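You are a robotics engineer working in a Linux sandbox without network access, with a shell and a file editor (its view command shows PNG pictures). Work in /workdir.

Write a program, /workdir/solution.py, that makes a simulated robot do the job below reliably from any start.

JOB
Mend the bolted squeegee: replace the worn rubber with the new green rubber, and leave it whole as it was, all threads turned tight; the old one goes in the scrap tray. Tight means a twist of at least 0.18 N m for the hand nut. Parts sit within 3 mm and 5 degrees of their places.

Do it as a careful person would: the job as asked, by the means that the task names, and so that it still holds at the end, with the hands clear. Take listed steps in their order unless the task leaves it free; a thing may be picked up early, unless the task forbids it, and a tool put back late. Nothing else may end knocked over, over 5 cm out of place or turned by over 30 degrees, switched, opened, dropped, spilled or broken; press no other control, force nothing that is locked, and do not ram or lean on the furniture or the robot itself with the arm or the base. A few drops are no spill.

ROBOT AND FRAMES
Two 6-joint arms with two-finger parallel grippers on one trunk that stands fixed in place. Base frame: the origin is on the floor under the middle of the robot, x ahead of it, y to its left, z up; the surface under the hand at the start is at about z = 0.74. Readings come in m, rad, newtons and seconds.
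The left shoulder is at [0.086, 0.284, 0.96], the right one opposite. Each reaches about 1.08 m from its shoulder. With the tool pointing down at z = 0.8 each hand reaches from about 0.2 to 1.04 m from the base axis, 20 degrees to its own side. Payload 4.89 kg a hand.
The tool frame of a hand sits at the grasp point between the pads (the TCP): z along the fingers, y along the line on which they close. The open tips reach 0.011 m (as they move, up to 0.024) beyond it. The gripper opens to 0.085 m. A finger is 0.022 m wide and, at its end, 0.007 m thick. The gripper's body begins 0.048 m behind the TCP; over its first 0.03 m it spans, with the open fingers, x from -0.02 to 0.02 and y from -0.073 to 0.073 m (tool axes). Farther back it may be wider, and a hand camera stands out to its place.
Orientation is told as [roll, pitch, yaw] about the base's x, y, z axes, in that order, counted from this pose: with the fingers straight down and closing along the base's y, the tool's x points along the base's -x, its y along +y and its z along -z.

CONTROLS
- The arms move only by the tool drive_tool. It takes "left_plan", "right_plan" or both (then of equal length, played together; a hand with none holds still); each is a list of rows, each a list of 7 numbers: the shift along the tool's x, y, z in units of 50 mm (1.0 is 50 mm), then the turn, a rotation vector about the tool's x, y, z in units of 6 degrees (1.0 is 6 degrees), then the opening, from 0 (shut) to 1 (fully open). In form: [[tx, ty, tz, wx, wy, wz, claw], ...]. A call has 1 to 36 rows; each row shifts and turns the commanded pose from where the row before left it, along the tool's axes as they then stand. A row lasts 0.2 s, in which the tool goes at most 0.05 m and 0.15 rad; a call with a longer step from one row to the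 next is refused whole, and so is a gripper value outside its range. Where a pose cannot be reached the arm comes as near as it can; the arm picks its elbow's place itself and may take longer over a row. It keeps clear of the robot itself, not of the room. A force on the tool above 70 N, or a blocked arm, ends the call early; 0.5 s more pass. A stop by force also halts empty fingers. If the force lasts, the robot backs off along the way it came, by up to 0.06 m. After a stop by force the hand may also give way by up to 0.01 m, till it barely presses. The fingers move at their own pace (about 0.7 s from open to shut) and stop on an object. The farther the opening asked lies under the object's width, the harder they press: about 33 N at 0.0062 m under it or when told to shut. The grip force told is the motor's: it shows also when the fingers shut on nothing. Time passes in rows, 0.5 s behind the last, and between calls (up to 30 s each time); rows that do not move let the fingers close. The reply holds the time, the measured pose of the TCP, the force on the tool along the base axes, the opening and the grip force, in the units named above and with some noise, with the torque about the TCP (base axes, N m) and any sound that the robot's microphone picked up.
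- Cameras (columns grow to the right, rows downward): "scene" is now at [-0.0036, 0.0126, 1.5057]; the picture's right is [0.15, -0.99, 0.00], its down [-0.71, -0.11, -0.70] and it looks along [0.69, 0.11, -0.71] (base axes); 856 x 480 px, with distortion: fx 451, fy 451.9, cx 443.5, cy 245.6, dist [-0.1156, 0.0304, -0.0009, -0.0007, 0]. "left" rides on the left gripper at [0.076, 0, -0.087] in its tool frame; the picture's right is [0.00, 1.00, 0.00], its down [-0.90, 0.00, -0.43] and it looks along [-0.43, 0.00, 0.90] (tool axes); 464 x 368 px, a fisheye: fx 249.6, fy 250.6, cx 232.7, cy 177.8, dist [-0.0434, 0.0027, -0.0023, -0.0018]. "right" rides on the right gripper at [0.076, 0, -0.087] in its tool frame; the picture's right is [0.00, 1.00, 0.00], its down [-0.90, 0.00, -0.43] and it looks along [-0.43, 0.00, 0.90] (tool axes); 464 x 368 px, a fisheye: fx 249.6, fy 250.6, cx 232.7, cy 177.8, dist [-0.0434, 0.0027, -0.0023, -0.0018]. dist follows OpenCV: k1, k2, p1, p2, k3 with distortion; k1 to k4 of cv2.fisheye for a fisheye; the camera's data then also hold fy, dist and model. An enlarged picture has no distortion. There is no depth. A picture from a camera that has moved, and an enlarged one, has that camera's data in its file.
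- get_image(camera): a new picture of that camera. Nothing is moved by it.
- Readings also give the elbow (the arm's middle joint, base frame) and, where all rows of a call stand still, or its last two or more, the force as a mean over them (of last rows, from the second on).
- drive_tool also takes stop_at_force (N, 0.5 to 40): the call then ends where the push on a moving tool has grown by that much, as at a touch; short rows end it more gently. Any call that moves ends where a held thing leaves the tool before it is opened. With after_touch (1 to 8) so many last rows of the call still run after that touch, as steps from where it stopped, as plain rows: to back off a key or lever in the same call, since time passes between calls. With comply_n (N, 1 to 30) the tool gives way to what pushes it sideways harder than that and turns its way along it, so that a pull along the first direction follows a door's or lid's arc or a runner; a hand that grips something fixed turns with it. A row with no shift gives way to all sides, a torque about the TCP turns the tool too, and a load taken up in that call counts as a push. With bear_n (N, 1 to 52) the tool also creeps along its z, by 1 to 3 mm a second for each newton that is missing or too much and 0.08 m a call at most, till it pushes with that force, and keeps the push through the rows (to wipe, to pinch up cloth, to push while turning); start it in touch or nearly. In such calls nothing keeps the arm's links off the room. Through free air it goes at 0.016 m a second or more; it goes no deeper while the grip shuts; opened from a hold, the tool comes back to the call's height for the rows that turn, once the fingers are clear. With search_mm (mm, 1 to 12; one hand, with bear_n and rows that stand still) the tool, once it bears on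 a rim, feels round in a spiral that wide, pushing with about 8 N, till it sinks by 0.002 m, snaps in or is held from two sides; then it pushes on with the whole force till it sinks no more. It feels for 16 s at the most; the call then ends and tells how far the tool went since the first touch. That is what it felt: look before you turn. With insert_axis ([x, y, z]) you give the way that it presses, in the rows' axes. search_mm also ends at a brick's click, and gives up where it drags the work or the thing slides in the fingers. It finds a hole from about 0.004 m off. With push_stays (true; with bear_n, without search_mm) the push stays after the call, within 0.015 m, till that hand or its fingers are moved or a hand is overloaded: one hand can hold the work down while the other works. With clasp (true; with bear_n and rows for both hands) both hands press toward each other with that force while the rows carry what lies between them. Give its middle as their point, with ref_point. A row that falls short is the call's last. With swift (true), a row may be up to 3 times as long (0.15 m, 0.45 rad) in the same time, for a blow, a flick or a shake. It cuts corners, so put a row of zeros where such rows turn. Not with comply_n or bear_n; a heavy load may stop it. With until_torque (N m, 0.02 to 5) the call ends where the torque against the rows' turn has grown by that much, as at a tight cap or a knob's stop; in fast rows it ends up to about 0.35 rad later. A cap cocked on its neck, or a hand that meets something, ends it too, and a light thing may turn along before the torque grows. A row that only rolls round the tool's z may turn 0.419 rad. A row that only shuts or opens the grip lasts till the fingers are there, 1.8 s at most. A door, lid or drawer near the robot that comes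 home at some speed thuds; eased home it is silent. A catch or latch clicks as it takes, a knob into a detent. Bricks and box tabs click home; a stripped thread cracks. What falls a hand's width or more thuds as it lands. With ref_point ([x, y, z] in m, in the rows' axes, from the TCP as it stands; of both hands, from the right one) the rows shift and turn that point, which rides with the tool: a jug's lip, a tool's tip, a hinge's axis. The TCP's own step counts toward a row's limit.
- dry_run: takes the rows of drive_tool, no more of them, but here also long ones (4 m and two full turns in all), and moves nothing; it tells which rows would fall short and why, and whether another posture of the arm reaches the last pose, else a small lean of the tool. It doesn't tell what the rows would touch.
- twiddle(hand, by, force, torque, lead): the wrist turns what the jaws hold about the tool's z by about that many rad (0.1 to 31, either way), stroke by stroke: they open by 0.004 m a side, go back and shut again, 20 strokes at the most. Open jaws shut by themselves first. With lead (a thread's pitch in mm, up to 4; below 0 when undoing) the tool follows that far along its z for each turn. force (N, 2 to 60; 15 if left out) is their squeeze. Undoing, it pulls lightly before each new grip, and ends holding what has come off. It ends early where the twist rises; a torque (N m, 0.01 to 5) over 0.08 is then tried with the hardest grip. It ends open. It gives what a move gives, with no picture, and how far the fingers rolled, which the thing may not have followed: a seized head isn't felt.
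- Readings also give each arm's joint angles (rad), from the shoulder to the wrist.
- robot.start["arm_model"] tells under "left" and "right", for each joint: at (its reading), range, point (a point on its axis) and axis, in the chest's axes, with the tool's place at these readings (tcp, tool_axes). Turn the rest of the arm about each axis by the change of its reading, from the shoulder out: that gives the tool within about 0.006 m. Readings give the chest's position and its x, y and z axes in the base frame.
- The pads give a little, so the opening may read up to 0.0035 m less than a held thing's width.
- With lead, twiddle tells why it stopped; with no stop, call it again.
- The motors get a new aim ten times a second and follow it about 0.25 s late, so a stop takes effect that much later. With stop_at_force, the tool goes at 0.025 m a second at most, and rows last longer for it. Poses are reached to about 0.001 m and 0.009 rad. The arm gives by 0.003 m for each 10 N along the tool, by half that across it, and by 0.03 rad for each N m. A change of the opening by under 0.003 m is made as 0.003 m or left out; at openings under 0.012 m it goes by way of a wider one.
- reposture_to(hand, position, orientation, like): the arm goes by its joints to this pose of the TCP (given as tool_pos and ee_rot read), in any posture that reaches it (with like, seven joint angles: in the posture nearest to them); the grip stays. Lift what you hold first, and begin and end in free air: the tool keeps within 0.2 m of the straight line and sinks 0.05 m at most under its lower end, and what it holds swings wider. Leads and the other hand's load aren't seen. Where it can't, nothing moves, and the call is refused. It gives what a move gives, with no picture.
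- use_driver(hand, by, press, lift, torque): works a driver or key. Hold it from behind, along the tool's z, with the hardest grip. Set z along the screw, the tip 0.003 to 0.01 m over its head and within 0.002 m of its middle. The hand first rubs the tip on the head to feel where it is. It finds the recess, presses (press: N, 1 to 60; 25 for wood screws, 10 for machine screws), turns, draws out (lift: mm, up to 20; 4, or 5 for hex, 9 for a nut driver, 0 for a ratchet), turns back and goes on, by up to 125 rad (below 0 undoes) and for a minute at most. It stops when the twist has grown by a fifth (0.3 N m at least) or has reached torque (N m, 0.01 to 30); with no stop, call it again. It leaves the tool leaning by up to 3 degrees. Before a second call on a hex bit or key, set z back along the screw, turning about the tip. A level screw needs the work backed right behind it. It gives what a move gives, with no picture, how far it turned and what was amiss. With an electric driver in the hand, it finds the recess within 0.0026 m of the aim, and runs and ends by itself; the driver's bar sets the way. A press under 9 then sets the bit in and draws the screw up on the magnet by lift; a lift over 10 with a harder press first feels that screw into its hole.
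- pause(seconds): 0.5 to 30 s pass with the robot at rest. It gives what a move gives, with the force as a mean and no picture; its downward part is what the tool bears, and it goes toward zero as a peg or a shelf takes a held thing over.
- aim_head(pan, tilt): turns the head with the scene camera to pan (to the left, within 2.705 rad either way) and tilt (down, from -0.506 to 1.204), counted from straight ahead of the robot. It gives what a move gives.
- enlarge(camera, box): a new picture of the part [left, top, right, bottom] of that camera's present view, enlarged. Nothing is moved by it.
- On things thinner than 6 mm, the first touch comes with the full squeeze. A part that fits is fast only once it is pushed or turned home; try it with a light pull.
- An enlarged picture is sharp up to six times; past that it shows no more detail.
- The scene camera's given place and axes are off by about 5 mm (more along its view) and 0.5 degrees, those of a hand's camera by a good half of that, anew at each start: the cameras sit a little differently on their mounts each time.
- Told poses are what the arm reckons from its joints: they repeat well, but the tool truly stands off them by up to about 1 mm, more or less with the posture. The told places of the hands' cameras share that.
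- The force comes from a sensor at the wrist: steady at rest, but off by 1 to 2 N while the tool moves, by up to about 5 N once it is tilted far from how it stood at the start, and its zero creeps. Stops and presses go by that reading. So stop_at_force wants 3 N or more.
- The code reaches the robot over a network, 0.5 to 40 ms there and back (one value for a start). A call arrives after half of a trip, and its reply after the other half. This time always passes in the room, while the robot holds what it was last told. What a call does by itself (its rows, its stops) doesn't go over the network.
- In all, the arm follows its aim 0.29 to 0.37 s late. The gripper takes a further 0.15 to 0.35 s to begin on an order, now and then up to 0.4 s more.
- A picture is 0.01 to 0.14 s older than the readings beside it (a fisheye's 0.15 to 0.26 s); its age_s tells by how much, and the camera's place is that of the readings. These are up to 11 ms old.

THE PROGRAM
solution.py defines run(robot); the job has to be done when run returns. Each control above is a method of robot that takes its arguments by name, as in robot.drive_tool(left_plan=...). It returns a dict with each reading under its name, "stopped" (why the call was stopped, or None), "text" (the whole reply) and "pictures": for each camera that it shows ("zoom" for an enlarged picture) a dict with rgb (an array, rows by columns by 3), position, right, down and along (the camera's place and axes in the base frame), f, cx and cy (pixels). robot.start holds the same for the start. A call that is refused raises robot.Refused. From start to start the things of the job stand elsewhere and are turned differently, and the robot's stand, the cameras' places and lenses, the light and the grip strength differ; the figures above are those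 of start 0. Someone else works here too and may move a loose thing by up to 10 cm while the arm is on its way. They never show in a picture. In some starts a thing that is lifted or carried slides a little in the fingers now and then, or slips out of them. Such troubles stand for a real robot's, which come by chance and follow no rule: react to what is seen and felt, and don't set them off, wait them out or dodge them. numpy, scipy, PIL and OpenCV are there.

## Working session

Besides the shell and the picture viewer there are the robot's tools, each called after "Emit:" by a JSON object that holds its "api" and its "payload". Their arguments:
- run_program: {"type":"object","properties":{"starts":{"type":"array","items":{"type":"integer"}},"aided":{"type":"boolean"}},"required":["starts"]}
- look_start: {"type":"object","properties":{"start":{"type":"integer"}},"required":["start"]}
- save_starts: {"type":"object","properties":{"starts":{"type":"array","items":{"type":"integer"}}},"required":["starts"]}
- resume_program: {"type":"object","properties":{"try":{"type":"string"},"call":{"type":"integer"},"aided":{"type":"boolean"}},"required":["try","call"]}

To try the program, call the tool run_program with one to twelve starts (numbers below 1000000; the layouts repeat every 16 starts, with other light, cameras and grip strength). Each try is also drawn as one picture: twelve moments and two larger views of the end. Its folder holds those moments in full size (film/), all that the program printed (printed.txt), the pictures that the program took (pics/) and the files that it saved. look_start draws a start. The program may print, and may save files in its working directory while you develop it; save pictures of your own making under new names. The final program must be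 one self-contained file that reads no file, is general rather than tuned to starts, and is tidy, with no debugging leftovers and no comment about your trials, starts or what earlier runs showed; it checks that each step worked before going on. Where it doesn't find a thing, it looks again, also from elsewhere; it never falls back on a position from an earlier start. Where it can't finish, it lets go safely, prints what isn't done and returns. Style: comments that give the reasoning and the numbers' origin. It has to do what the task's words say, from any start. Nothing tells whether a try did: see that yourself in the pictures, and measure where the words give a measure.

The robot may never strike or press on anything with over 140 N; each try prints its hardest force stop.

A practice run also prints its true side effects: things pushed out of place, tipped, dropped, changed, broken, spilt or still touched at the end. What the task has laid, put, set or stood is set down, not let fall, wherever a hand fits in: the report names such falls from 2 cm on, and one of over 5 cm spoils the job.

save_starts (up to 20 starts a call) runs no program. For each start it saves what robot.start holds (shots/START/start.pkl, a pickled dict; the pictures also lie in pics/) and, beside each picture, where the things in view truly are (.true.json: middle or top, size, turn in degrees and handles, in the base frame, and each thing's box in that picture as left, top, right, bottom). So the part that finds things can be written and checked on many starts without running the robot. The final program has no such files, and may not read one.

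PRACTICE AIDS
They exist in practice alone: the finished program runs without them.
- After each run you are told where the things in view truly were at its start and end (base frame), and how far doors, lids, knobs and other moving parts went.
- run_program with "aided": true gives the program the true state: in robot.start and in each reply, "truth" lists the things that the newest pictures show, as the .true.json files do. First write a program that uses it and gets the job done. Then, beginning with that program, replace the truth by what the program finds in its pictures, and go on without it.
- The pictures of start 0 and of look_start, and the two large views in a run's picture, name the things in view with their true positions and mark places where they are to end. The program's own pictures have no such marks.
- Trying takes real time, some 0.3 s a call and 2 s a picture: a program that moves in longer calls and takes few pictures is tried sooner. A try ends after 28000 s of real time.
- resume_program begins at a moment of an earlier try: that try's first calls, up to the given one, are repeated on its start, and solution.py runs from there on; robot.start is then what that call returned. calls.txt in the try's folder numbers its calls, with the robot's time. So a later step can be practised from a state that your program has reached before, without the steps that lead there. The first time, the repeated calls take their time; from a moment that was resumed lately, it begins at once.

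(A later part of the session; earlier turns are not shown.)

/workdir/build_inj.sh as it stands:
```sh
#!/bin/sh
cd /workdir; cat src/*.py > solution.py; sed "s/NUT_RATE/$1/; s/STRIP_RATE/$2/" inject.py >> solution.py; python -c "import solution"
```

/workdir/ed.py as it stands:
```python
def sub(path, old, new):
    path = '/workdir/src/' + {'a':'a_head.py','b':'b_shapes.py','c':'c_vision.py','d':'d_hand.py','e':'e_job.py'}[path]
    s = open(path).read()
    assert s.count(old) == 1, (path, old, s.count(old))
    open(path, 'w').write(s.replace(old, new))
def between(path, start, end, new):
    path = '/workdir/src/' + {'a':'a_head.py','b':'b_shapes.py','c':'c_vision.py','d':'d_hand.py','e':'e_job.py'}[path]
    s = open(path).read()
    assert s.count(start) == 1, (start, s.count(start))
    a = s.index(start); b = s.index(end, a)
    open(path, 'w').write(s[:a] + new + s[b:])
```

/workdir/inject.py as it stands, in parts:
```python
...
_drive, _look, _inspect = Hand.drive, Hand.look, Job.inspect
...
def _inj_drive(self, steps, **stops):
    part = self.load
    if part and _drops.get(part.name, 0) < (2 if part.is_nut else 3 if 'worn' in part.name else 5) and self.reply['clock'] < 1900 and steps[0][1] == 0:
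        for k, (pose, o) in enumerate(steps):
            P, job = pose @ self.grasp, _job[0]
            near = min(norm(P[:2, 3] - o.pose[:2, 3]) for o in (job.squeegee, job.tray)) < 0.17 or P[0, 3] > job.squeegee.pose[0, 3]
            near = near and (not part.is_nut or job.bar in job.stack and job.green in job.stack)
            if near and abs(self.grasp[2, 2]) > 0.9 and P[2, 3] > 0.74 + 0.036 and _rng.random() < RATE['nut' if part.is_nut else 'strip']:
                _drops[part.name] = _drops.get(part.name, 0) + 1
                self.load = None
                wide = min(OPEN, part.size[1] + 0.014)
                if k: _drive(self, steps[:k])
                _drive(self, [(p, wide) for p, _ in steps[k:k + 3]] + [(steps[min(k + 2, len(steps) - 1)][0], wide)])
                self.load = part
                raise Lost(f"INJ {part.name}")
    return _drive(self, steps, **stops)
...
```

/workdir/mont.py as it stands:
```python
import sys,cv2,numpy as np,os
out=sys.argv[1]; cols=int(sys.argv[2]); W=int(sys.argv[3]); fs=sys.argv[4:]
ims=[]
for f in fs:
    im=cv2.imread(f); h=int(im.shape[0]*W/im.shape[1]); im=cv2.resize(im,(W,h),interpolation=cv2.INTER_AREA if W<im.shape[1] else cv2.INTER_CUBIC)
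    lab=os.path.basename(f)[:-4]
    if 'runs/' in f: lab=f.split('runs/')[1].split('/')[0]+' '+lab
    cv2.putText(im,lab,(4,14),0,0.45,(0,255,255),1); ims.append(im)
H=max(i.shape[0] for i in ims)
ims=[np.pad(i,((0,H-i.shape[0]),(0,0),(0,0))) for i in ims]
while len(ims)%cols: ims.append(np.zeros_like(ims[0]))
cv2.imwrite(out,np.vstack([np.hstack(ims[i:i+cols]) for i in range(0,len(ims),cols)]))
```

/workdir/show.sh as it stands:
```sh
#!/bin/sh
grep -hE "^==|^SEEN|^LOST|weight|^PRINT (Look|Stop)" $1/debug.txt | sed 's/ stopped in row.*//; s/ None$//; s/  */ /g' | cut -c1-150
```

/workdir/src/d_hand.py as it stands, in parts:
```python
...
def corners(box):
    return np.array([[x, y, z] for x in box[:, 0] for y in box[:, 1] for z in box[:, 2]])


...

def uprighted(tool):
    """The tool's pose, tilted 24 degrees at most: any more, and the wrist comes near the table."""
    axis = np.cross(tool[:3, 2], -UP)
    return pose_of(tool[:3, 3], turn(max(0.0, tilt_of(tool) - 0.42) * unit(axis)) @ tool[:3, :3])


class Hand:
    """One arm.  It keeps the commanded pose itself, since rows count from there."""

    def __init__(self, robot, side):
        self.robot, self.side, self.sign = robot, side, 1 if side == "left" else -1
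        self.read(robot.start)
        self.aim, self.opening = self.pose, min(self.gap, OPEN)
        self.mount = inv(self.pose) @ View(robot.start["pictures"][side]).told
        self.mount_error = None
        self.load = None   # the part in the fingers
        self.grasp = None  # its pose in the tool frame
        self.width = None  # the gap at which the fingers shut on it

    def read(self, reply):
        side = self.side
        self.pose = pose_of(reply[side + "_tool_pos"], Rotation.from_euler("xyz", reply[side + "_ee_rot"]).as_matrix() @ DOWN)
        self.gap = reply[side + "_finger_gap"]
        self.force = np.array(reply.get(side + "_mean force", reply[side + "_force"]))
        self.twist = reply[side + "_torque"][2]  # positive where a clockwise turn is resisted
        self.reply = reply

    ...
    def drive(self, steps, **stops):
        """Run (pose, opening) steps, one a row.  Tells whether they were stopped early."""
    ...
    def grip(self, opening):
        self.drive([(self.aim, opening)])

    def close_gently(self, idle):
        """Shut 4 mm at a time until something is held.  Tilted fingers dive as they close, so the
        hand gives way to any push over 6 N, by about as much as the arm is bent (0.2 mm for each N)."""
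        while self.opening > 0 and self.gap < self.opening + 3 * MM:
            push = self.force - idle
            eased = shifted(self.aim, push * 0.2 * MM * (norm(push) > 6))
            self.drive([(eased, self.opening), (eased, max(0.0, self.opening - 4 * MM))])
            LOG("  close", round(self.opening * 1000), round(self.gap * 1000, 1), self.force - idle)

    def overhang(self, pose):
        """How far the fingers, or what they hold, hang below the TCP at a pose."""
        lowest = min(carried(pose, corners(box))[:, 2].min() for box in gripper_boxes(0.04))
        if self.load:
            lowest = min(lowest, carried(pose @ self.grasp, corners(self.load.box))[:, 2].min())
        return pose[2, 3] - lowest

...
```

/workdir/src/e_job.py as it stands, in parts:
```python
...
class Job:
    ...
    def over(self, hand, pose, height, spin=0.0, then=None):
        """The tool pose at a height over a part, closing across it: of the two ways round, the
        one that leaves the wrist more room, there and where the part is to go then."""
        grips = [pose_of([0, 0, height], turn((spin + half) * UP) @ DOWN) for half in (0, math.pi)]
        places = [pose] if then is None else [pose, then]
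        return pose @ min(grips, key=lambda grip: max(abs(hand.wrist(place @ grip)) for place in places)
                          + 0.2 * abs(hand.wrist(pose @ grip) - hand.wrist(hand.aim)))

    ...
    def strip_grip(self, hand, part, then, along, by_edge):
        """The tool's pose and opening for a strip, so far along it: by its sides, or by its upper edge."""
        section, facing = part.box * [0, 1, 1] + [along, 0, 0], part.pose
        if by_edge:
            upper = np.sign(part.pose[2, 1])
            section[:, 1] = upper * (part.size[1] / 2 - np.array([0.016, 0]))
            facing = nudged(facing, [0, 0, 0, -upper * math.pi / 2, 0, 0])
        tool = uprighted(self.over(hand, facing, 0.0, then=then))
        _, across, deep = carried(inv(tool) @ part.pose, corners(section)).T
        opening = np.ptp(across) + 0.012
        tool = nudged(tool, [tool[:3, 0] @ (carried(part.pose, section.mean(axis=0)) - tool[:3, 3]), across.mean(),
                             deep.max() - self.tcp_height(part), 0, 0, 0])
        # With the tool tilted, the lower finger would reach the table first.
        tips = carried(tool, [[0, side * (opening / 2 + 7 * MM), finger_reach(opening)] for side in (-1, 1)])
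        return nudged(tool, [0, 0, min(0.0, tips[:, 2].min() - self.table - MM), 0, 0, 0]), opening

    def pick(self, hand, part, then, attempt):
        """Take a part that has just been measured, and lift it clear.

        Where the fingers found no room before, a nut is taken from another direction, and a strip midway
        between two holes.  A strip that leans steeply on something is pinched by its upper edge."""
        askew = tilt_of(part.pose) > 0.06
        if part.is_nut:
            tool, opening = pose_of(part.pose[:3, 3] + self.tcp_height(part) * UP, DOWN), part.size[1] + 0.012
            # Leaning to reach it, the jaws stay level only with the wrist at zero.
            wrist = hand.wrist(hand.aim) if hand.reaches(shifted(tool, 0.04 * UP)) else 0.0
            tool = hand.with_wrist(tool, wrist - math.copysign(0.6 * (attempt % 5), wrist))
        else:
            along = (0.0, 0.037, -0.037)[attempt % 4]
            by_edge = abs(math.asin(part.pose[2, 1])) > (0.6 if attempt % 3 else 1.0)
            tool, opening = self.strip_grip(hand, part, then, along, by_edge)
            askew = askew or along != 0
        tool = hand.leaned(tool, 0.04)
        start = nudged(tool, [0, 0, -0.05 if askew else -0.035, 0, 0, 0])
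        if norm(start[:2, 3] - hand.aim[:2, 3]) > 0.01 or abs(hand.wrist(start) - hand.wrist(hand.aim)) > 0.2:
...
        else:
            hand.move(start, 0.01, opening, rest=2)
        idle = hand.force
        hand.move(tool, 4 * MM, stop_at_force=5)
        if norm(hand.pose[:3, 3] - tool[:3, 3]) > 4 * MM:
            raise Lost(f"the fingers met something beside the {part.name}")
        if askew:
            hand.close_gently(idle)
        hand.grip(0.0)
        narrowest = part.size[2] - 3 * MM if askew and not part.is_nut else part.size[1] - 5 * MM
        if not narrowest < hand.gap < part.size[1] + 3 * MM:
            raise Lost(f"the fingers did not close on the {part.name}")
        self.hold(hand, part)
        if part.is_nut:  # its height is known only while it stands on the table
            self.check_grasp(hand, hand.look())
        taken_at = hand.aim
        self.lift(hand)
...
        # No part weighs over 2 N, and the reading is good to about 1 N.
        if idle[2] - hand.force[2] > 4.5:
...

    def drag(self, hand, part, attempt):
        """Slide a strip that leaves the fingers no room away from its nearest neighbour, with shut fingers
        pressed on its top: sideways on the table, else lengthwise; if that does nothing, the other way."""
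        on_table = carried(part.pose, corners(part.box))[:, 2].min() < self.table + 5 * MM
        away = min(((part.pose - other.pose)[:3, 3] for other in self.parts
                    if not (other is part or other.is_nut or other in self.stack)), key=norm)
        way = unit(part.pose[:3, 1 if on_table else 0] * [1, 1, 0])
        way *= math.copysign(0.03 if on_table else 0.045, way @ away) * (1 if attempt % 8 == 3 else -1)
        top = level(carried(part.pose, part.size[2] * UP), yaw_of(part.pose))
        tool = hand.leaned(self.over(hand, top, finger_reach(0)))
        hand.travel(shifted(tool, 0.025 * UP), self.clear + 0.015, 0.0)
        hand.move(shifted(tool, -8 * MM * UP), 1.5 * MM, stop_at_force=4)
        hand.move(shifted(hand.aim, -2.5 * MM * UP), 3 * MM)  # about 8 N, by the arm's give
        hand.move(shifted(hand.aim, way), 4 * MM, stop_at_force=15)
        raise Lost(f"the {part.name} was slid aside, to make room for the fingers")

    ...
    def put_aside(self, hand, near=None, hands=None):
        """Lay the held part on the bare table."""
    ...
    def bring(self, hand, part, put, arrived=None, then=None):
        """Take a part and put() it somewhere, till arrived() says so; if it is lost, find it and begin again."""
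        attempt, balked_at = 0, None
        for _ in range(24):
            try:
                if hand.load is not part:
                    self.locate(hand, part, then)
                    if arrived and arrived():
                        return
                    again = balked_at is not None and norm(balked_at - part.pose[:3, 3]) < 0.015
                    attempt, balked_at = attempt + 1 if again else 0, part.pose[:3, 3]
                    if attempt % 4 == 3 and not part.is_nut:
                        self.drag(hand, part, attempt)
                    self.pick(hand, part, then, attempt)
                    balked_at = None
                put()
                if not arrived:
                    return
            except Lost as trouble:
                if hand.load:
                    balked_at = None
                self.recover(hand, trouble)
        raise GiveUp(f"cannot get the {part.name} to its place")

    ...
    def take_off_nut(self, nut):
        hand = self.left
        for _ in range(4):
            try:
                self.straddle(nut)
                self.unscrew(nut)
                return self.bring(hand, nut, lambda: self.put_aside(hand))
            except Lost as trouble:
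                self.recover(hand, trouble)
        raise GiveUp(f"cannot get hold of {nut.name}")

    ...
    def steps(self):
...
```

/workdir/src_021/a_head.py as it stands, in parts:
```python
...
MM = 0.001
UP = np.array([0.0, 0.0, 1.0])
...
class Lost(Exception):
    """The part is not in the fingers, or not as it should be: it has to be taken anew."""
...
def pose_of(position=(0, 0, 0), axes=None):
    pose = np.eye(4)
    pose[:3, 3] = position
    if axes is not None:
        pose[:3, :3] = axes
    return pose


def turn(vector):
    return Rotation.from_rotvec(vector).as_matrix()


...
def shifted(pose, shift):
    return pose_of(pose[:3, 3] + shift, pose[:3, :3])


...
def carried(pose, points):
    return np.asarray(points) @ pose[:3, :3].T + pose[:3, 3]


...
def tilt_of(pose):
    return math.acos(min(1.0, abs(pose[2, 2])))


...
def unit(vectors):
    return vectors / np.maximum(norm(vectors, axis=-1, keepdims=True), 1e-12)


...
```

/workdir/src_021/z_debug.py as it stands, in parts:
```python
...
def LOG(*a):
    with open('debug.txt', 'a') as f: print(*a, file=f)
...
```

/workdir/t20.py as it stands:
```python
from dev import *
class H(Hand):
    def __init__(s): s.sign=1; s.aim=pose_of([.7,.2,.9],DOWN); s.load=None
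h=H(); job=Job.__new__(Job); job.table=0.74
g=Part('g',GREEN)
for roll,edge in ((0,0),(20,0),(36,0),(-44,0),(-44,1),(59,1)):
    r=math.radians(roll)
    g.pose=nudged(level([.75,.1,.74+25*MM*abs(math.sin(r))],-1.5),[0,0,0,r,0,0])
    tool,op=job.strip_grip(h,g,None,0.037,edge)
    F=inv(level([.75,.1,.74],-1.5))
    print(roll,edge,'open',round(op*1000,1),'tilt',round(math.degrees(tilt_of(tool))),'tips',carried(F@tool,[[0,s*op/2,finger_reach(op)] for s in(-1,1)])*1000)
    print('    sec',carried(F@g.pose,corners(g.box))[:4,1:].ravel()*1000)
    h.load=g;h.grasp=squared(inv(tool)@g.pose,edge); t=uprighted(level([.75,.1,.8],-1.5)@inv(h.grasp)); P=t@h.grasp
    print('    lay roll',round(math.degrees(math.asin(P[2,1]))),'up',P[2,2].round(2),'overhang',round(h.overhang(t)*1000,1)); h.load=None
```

View /workdir/tmp/m.png

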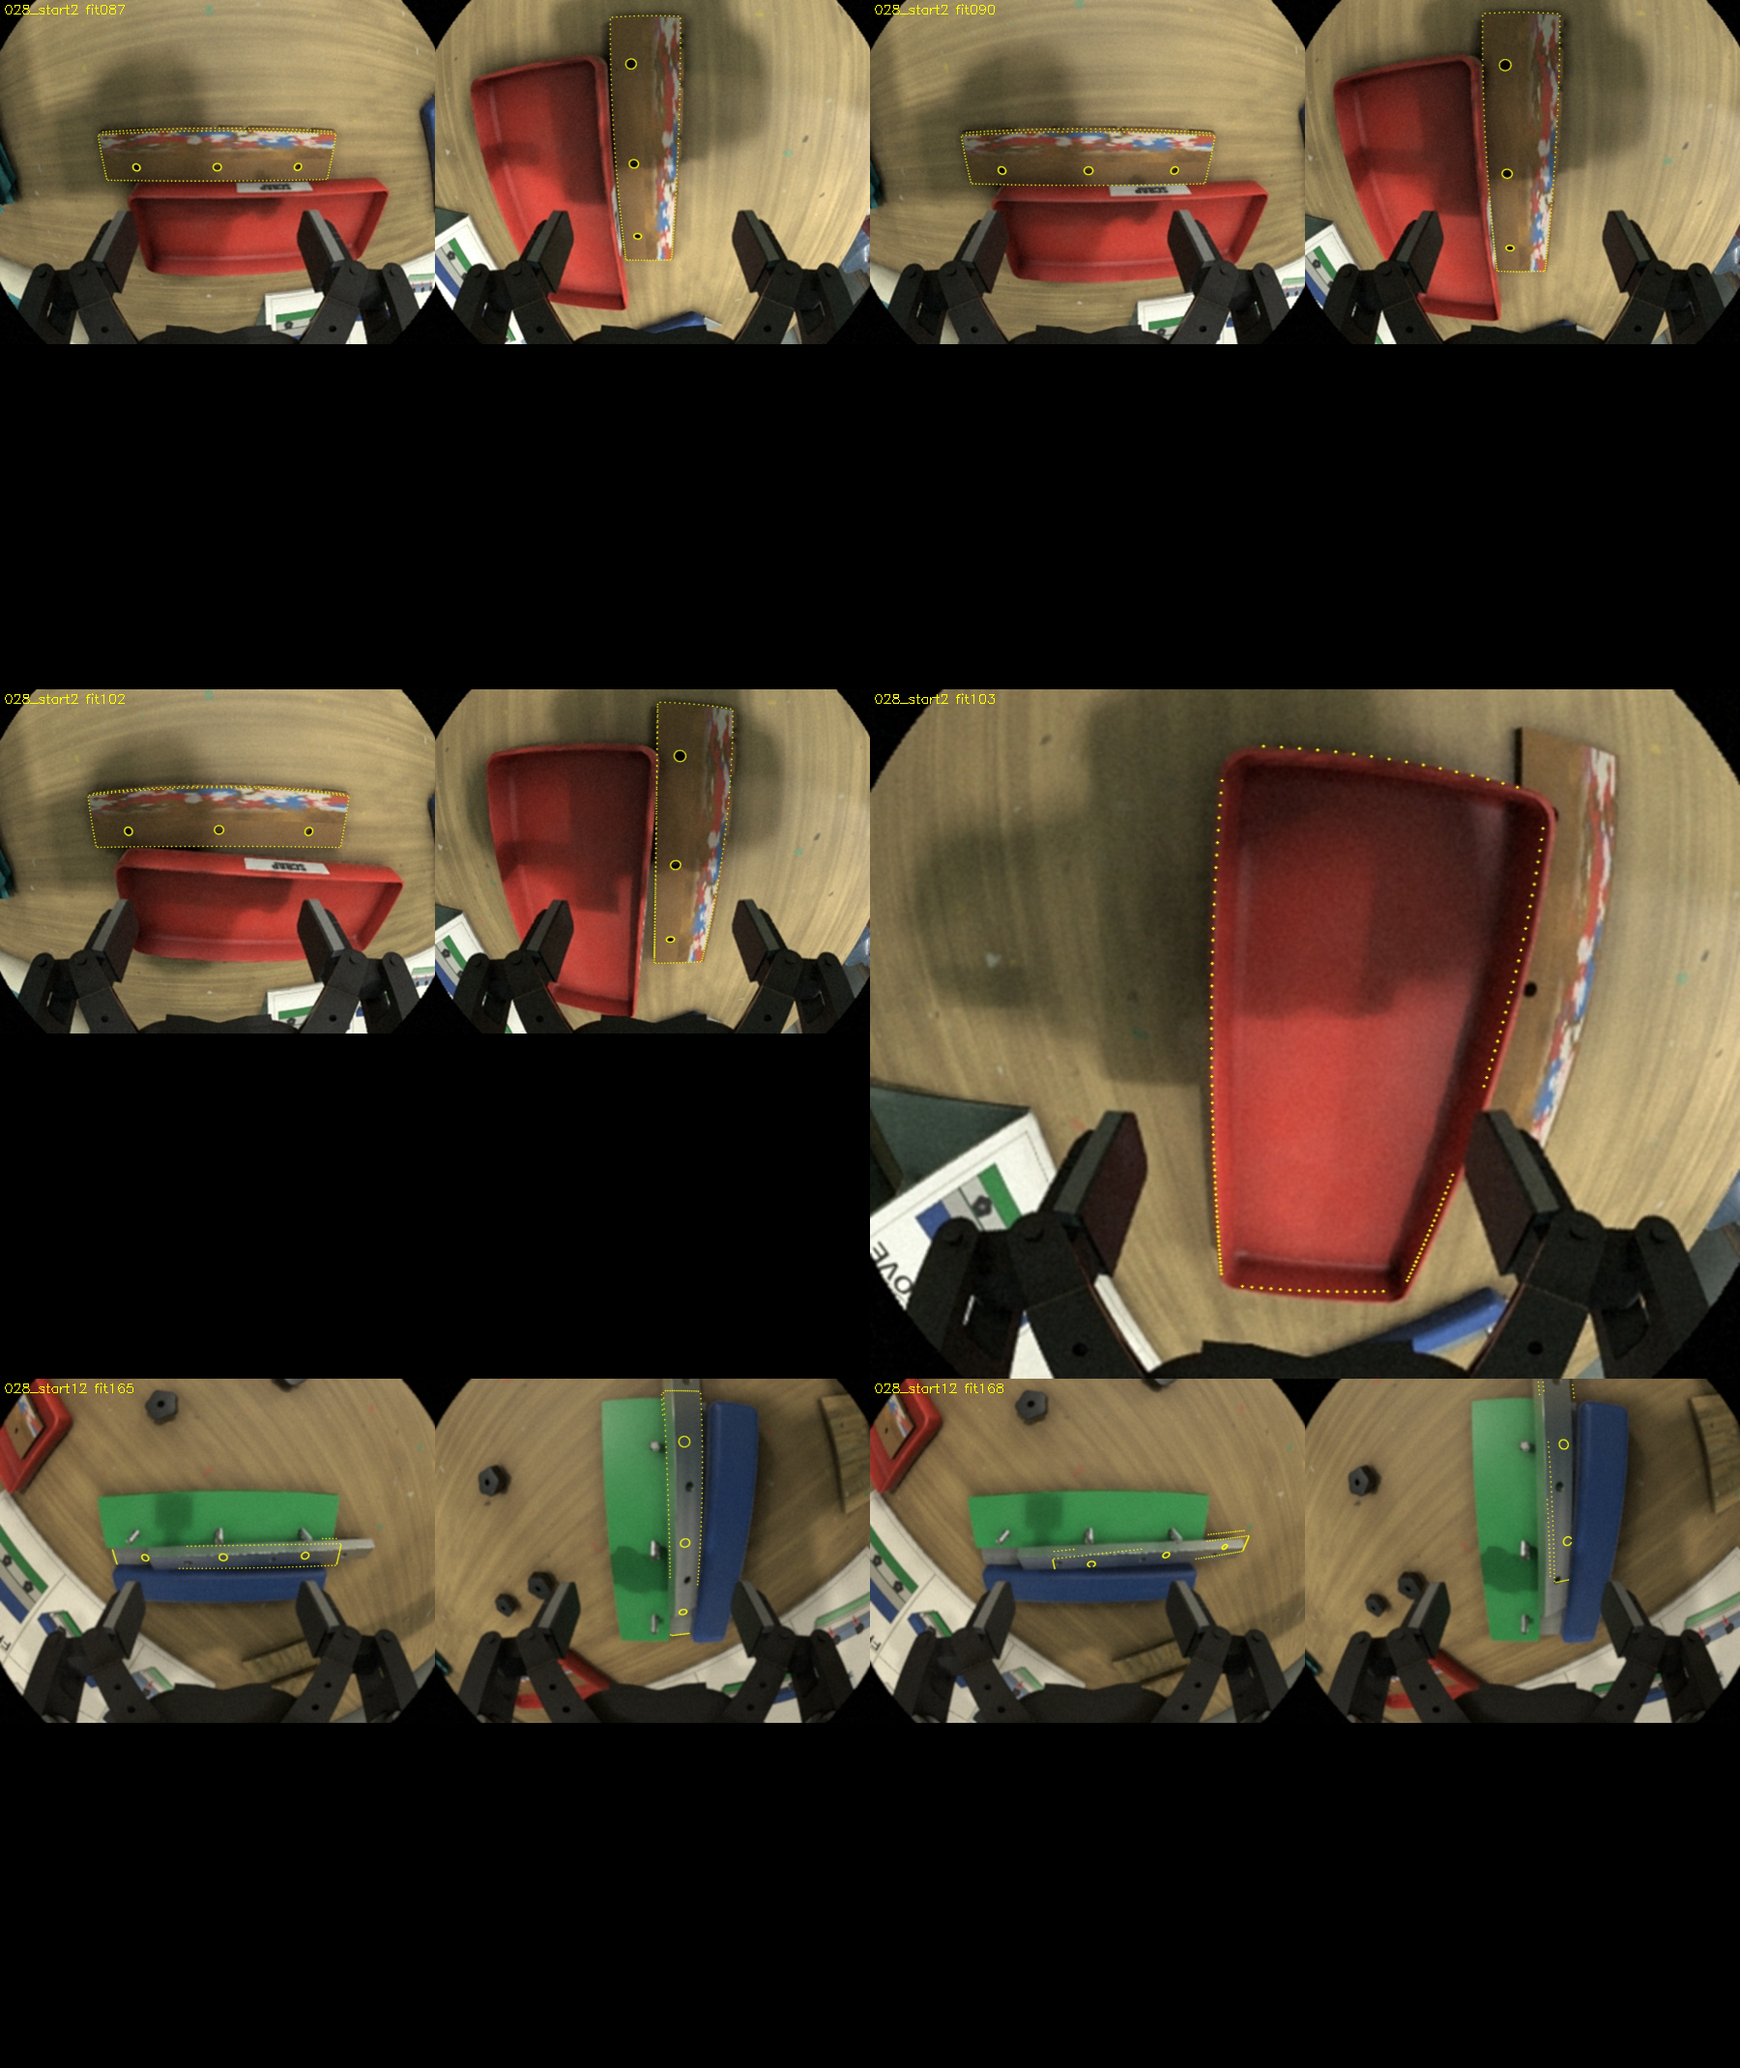

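```bash
cd /workdir && ./show.sh runs/028_start0 | sed -n '/take off the clamp/,$p' | sed 's/ rubber//; s/the fingers //; s/| off.*true/t/' | grep -v weight | cut -c1-100 | head -40; python mont.py tmp/m.png 3 600 $(grep "SEEN" runs/028_start0/debug.txt | head -12 | awk '{printf "runs/028_start0/fit%03d.jpg ",$NF}')
```

```text
== take off the clamp bar 349.9
LOST INJ clamp bar 366.9 [0.71 0.11 0.81] 
SEEN clamp bar rel [-0. -0. 15.] 0 pitch 0 roll 0 t tilt 0 fit 32
== put the worn in the scrap tray 404.2
LOST INJ worn 419.3 [0.7 0.12 0.81] 
SEEN worn rel [ -0. -10. 7.] 1 pitch 0 roll 5 t tilt 0 fit 44
LOST INJ worn 453.4 [0.7 0.12 0.81] 
SEEN worn rel [ 0. -5. 23.] 0 pitch 0 roll 64 t tilt 60 fit 51
LOST the worn was laid flat, to be taken squarely 501.4 [0.54 0.15 0.82] 
SEEN worn rel [ 96. -154. 0.] 43 pitch 0 roll 0 t tilt 0 fit 62
LOST INJ worn 532.8 [ 0.6 -0.02 0.81] 
SEEN worn rel [162. -24. 9.] 50 pitch 0 roll -22 t tilt 21 fit 74
LOST did not close on the worn 590.0 [0.59 0.01 0.77] 
SEEN worn rel [172. -33. 7.] 49 pitch 0 roll -20 t tilt 19 fit 84
LOST did not close on the worn 636.0 [ 0.58 -0.02 0.77] 
SEEN worn rel [179. -41. 0.] 44 pitch 0 roll 0 t tilt 0 fit 95
LOST the worn was laid flat, to be taken squarely 683.6 [0.47 0.17 0.79] 
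SEEN worn rel [ 152. -185. 0.] 44 pitch 0 roll 0 t tilt 0 fit 97
PRINT Stop! 712.4
LOST the worn slipped out of 712.4 [ 0.62 -0.12 0.81]
SEEN worn rel [227. 60. 0.] 44 pitch 0 roll 0 t tilt 0 fit 109
SEEN worn rel [247. 167. 0.] 43 pitch 0 roll 0 t tilt 0 fit 114
SEEN worn rel [126. 302. 4.] 50 pitch 0 roll 0 t tilt 0 fit 120
== put on the green 760.9
SEEN green rel [-335. -104. 21.] 25 pitch 0 roll 0 t tilt 0 fit 132
LOST INJ green 885.5 [0.84 0.38 0.81] 
SEEN green rel [-297. -94. 21.] 22 pitch 0 roll 0 t tilt 0 fit 143
LOST INJ green 911.2 [0.84 0.39 0.81] 
SEEN green rel [-296. -93. 21.] 22 pitch 0 roll 0 t tilt 0 fit 144
LOST INJ green 934.0 [0.84 0.39 0.81] 
SEEN green rel [-296. -94. 21.] 22 pitch 0 roll 0 t tilt 0 fit 145
LOST INJ green 961.0 [0.72 0.16 0.81] 
SEEN green rel [-81. -30. 4.] 4 pitch 1 roll 8 t tilt 8 fit 157
LOST met something beside the green 992.4 [0.74 0.2 0.79]
SEEN green rel [-81. -29. 4.] 4 pitch 1 roll 7 t tilt 7 fit 158
LOST INJ green 1030.5 [0.72 0.16 0.81] 
SEEN green rel [-78. -28. 4.] 3 pitch 1 roll 8 t tilt 8 fit 168
LOST met something beside the green 1049.0 [0.74 0.19 0.79]
SEEN green rel [-78. -28. 4.] 2 pitch 1 roll 8 t tilt 8 fit 169
PRINT Stop! 1090.5
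```

View /workdir/tmp/m.png

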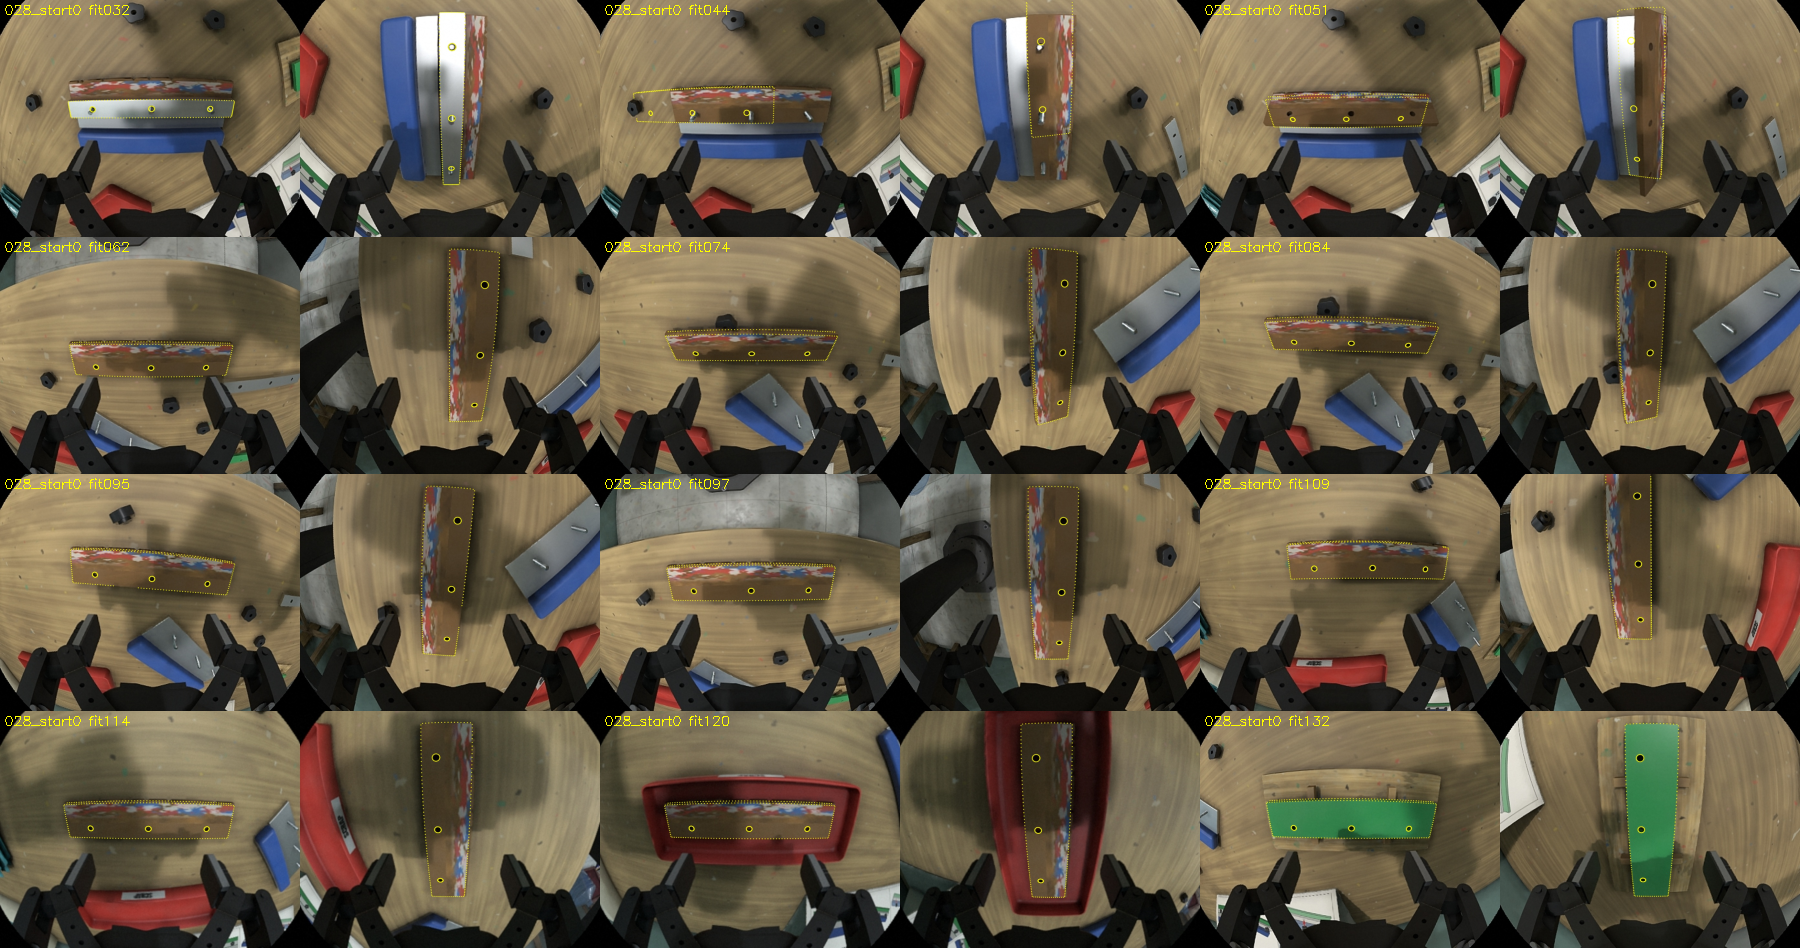

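```bash
cd /workdir && python - <<'E'
from ed import *
between('d','def uprighted(tool):','class Hand:','''def uprighted(tool, share=1.0):
    """The tool's pose with a share of its tilt, and 24 degrees at most: any more, and the wrist nears the table."""
    excess = tilt_of(tool) - min(0.42, share * tilt_of(tool))
    return pose_of(tool[:3, 3], turn(excess * unit(np.cross(tool[:3, 2], -UP))) @ tool[:3, :3])


''')
between('d','    def close_gently(','    def overhang(','''    def close_gently(self, idle):
        """Shut 4 mm at a time, by 24 mm at most.  Tells whether that caught something.

        Tilted fingers dive as they close, so the hand gives way to any push over 6 N, by about
        as much as it bends the arm (0.2 mm for each N)."""
        for _ in range(6):
            push = self.force - idle
            eased = shifted(self.aim, push * 0.2 * MM * (norm(push) > 6))
            self.drive([(eased, self.opening), (eased, max(0.0, self.opening - 4 * MM))])
            LOG("  close", round(self.opening * 1000), round(self.gap * 1000, 1), self.force - idle)
            if self.gap > self.opening + 3.5 * MM:
                return True
        return False

''')
sub('e','''        tool = uprighted(self.over(hand, facing, 0.0, then=then))
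''','''        # A little less tilted than the strip, the tool has its upper finger well down over the edge.
        tool = uprighted(self.over(hand, facing, 0.0, then=then), 0.75)
''')
sub('e','''        if askew:
            hand.close_gently(idle)
        hand.grip(0.0)
        narrowest = part.size[2] - 3 * MM if askew and not part.is_nut else part.size[1] - 5 * MM
        if not narrowest < hand.gap < part.size[1] + 3 * MM:
''','''        if not askew or hand.close_gently(idle):
            hand.grip(0.0)
        if hand.opening or not narrowest < hand.gap < part.size[1] + 3 * MM:
''')
sub('e','''        askew = tilt_of(part.pose) > 0.06
''','''        askew, narrowest = tilt_of(part.pose) > 0.06, part.size[1] - 5 * MM
''')
sub('e','''            askew = askew or along != 0
''','''            askew = askew or along != 0
            if askew:
                narrowest = part.size[2] - 3 * MM
''')
sub('e','''                    if attempt % 4 == 3 and not part.is_nut:
                        self.drag(hand, part, attempt)''','''                    if not part.is_nut and (attempt % 4 == 3 or self.hugs_tray(part)):
                        self.drag(hand, part, attempt)''')
sub('e','''(1 if attempt % 8 == 3 else -1)''','''(-1 if attempt % 8 == 7 else 1)''')
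sub('e','''    def drag(self, hand, part, attempt):''','''    def hugs_tray(self, part):
        """Whether a strip lies flat so close to the tray that the open fingers would straddle its wall."""
        fingers = [[along, side * (part.size[1] / 2 + 0.016), 0] for along in (-0.05, 0.05) for side in (-1, 1)]
        inside = np.all(np.abs(carried(inv(self.tray.pose) @ part.pose, fingers)[:, :2]) < self.tray.box[1, :2], axis=1)
        return inside.any() and not inside.all() and carried(part.pose, corners(part.box))[:, 2].max() < self.table + 0.015

    def drag(self, hand, part, attempt):''')
sub('e','''                return self.bring(hand, nut, lambda: self.put_aside(hand))''','''                # Well in front of the squeegee no strip is carried over it, and so none can fall on it.
                front = np.array([self.squeegee.pose[0, 3] - 0.18, hand.pose[1, 3], 0])
                return self.bring(hand, nut, lambda: self.put_aside(hand, front))''')
s=open('inject.py').read()
s=s.replace("if k: _drive(self, steps[:k])\n","if k and _drive(self, steps[:k]):\n                    self.load = part; raise Lost('real slip')\n")
open('inject.py','w').write(s)
E
./build_inj.sh 0 0.1; python t20.py | grep open; sed -n '/def pick/,/def hugs/p' src/e_job.py
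```

```text
0 0 open 62.0 tilt 0 tips [[ 37.   -31.     4.02]
20 0 open 62.5 tilt 15 tips [[ 37.   -31.17   2.79]
36 0 open 62.6 tilt 24 tips [[ 37.   -30.21   3.58]
-44 0 open 61.7 tilt 24 tips [[ 37.   -27.25  28.7 ]
-44 1 open 25.4 tilt 24 tips [[ 37.   -16.85  17.49]
59 1 open 22.1 tilt 23 tips [[37.   -8.77 33.23]
    def pick(self, hand, part, then, attempt):
        """Take a part that has just been measured, and lift it clear.

        Where the fingers found no room before, a nut is taken from another direction, and a strip midway
        between two holes.  A strip that leans steeply on something is pinched by its upper edge."""
        askew, narrowest = tilt_of(part.pose) > 0.06, part.size[1] - 5 * MM
        if part.is_nut:
            tool, opening = pose_of(part.pose[:3, 3] + self.tcp_height(part) * UP, DOWN), part.size[1] + 0.012
            # Leaning to reach it, the jaws stay level only with the wrist at zero.
            wrist = hand.wrist(hand.aim) if hand.reaches(shifted(tool, 0.04 * UP)) else 0.0
            tool = hand.with_wrist(tool, wrist - math.copysign(0.6 * (attempt % 5), wrist))
        else:
            along = (0.0, 0.037, -0.037)[attempt % 4]
            by_edge = abs(math.asin(part.pose[2, 1])) > (0.6 if attempt % 3 else 1.0)
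            tool, opening = self.strip_grip(hand, part, then, along, by_edge)
            askew = askew or along != 0
            if askew:
                narrowest = part.size[2] - 3 * MM
        tool = hand.leaned(tool, 0.04)
        start = nudged(tool, [0, 0, -0.05 if askew else -0.035, 0, 0, 0])
        if norm(start[:2, 3] - hand.aim[:2, 3]) > 0.01 or abs(hand.wrist(start) - hand.wrist(hand.aim)) > 0.2:
            hand.travel(start, self.clear + 0.015 * askew, opening)
        else:
            hand.move(start, 0.01, opening, rest=2)
        idle = hand.force
        hand.move(tool, 4 * MM, stop_at_force=5)
        if norm(hand.pose[:3, 3] - tool[:3, 3]) > 4 * MM:
            raise Lost(f"the fingers met something beside the {part.name}")
        if not askew or hand.close_gently(idle):
            hand.grip(0.0)
        if hand.opening or not narrowest < hand.gap < part.size[1] + 3 * MM:
            raise Lost(f"the fingers did not close on the {part.name}")
        self.hold(hand, part)
        if part.is_nut:  # its height is known only while it stands on the table
            self.check_grasp(hand, hand.look())
        taken_at = hand.aim
        self.lift(hand)
        LOG("  weight", part.name, round(idle[2] - hand.force[2], 2), "gap", hand.gap, "attempt", attempt)
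        # No part weighs over 2 N, and the reading is good to about 1 N.
        if idle[2] - hand.force[2] > 4.5:
            hand.move(taken_at, 3 * MM, stop_at_force=10)
            self.let_go(hand)
            raise Lost(f"the {part.name} is caught on something")
        if askew:
            self.put_aside(hand)
            raise Lost(f"the {part.name} was laid flat, to be taken squarely")
        if not part.is_nut:
            self.check_grasp(hand, hand.look())

    def hugs_tray(self, part):
```

```bash
cd /workdir && ./build_inj.sh 1e-9 0.08
```

```text
(no output)
```

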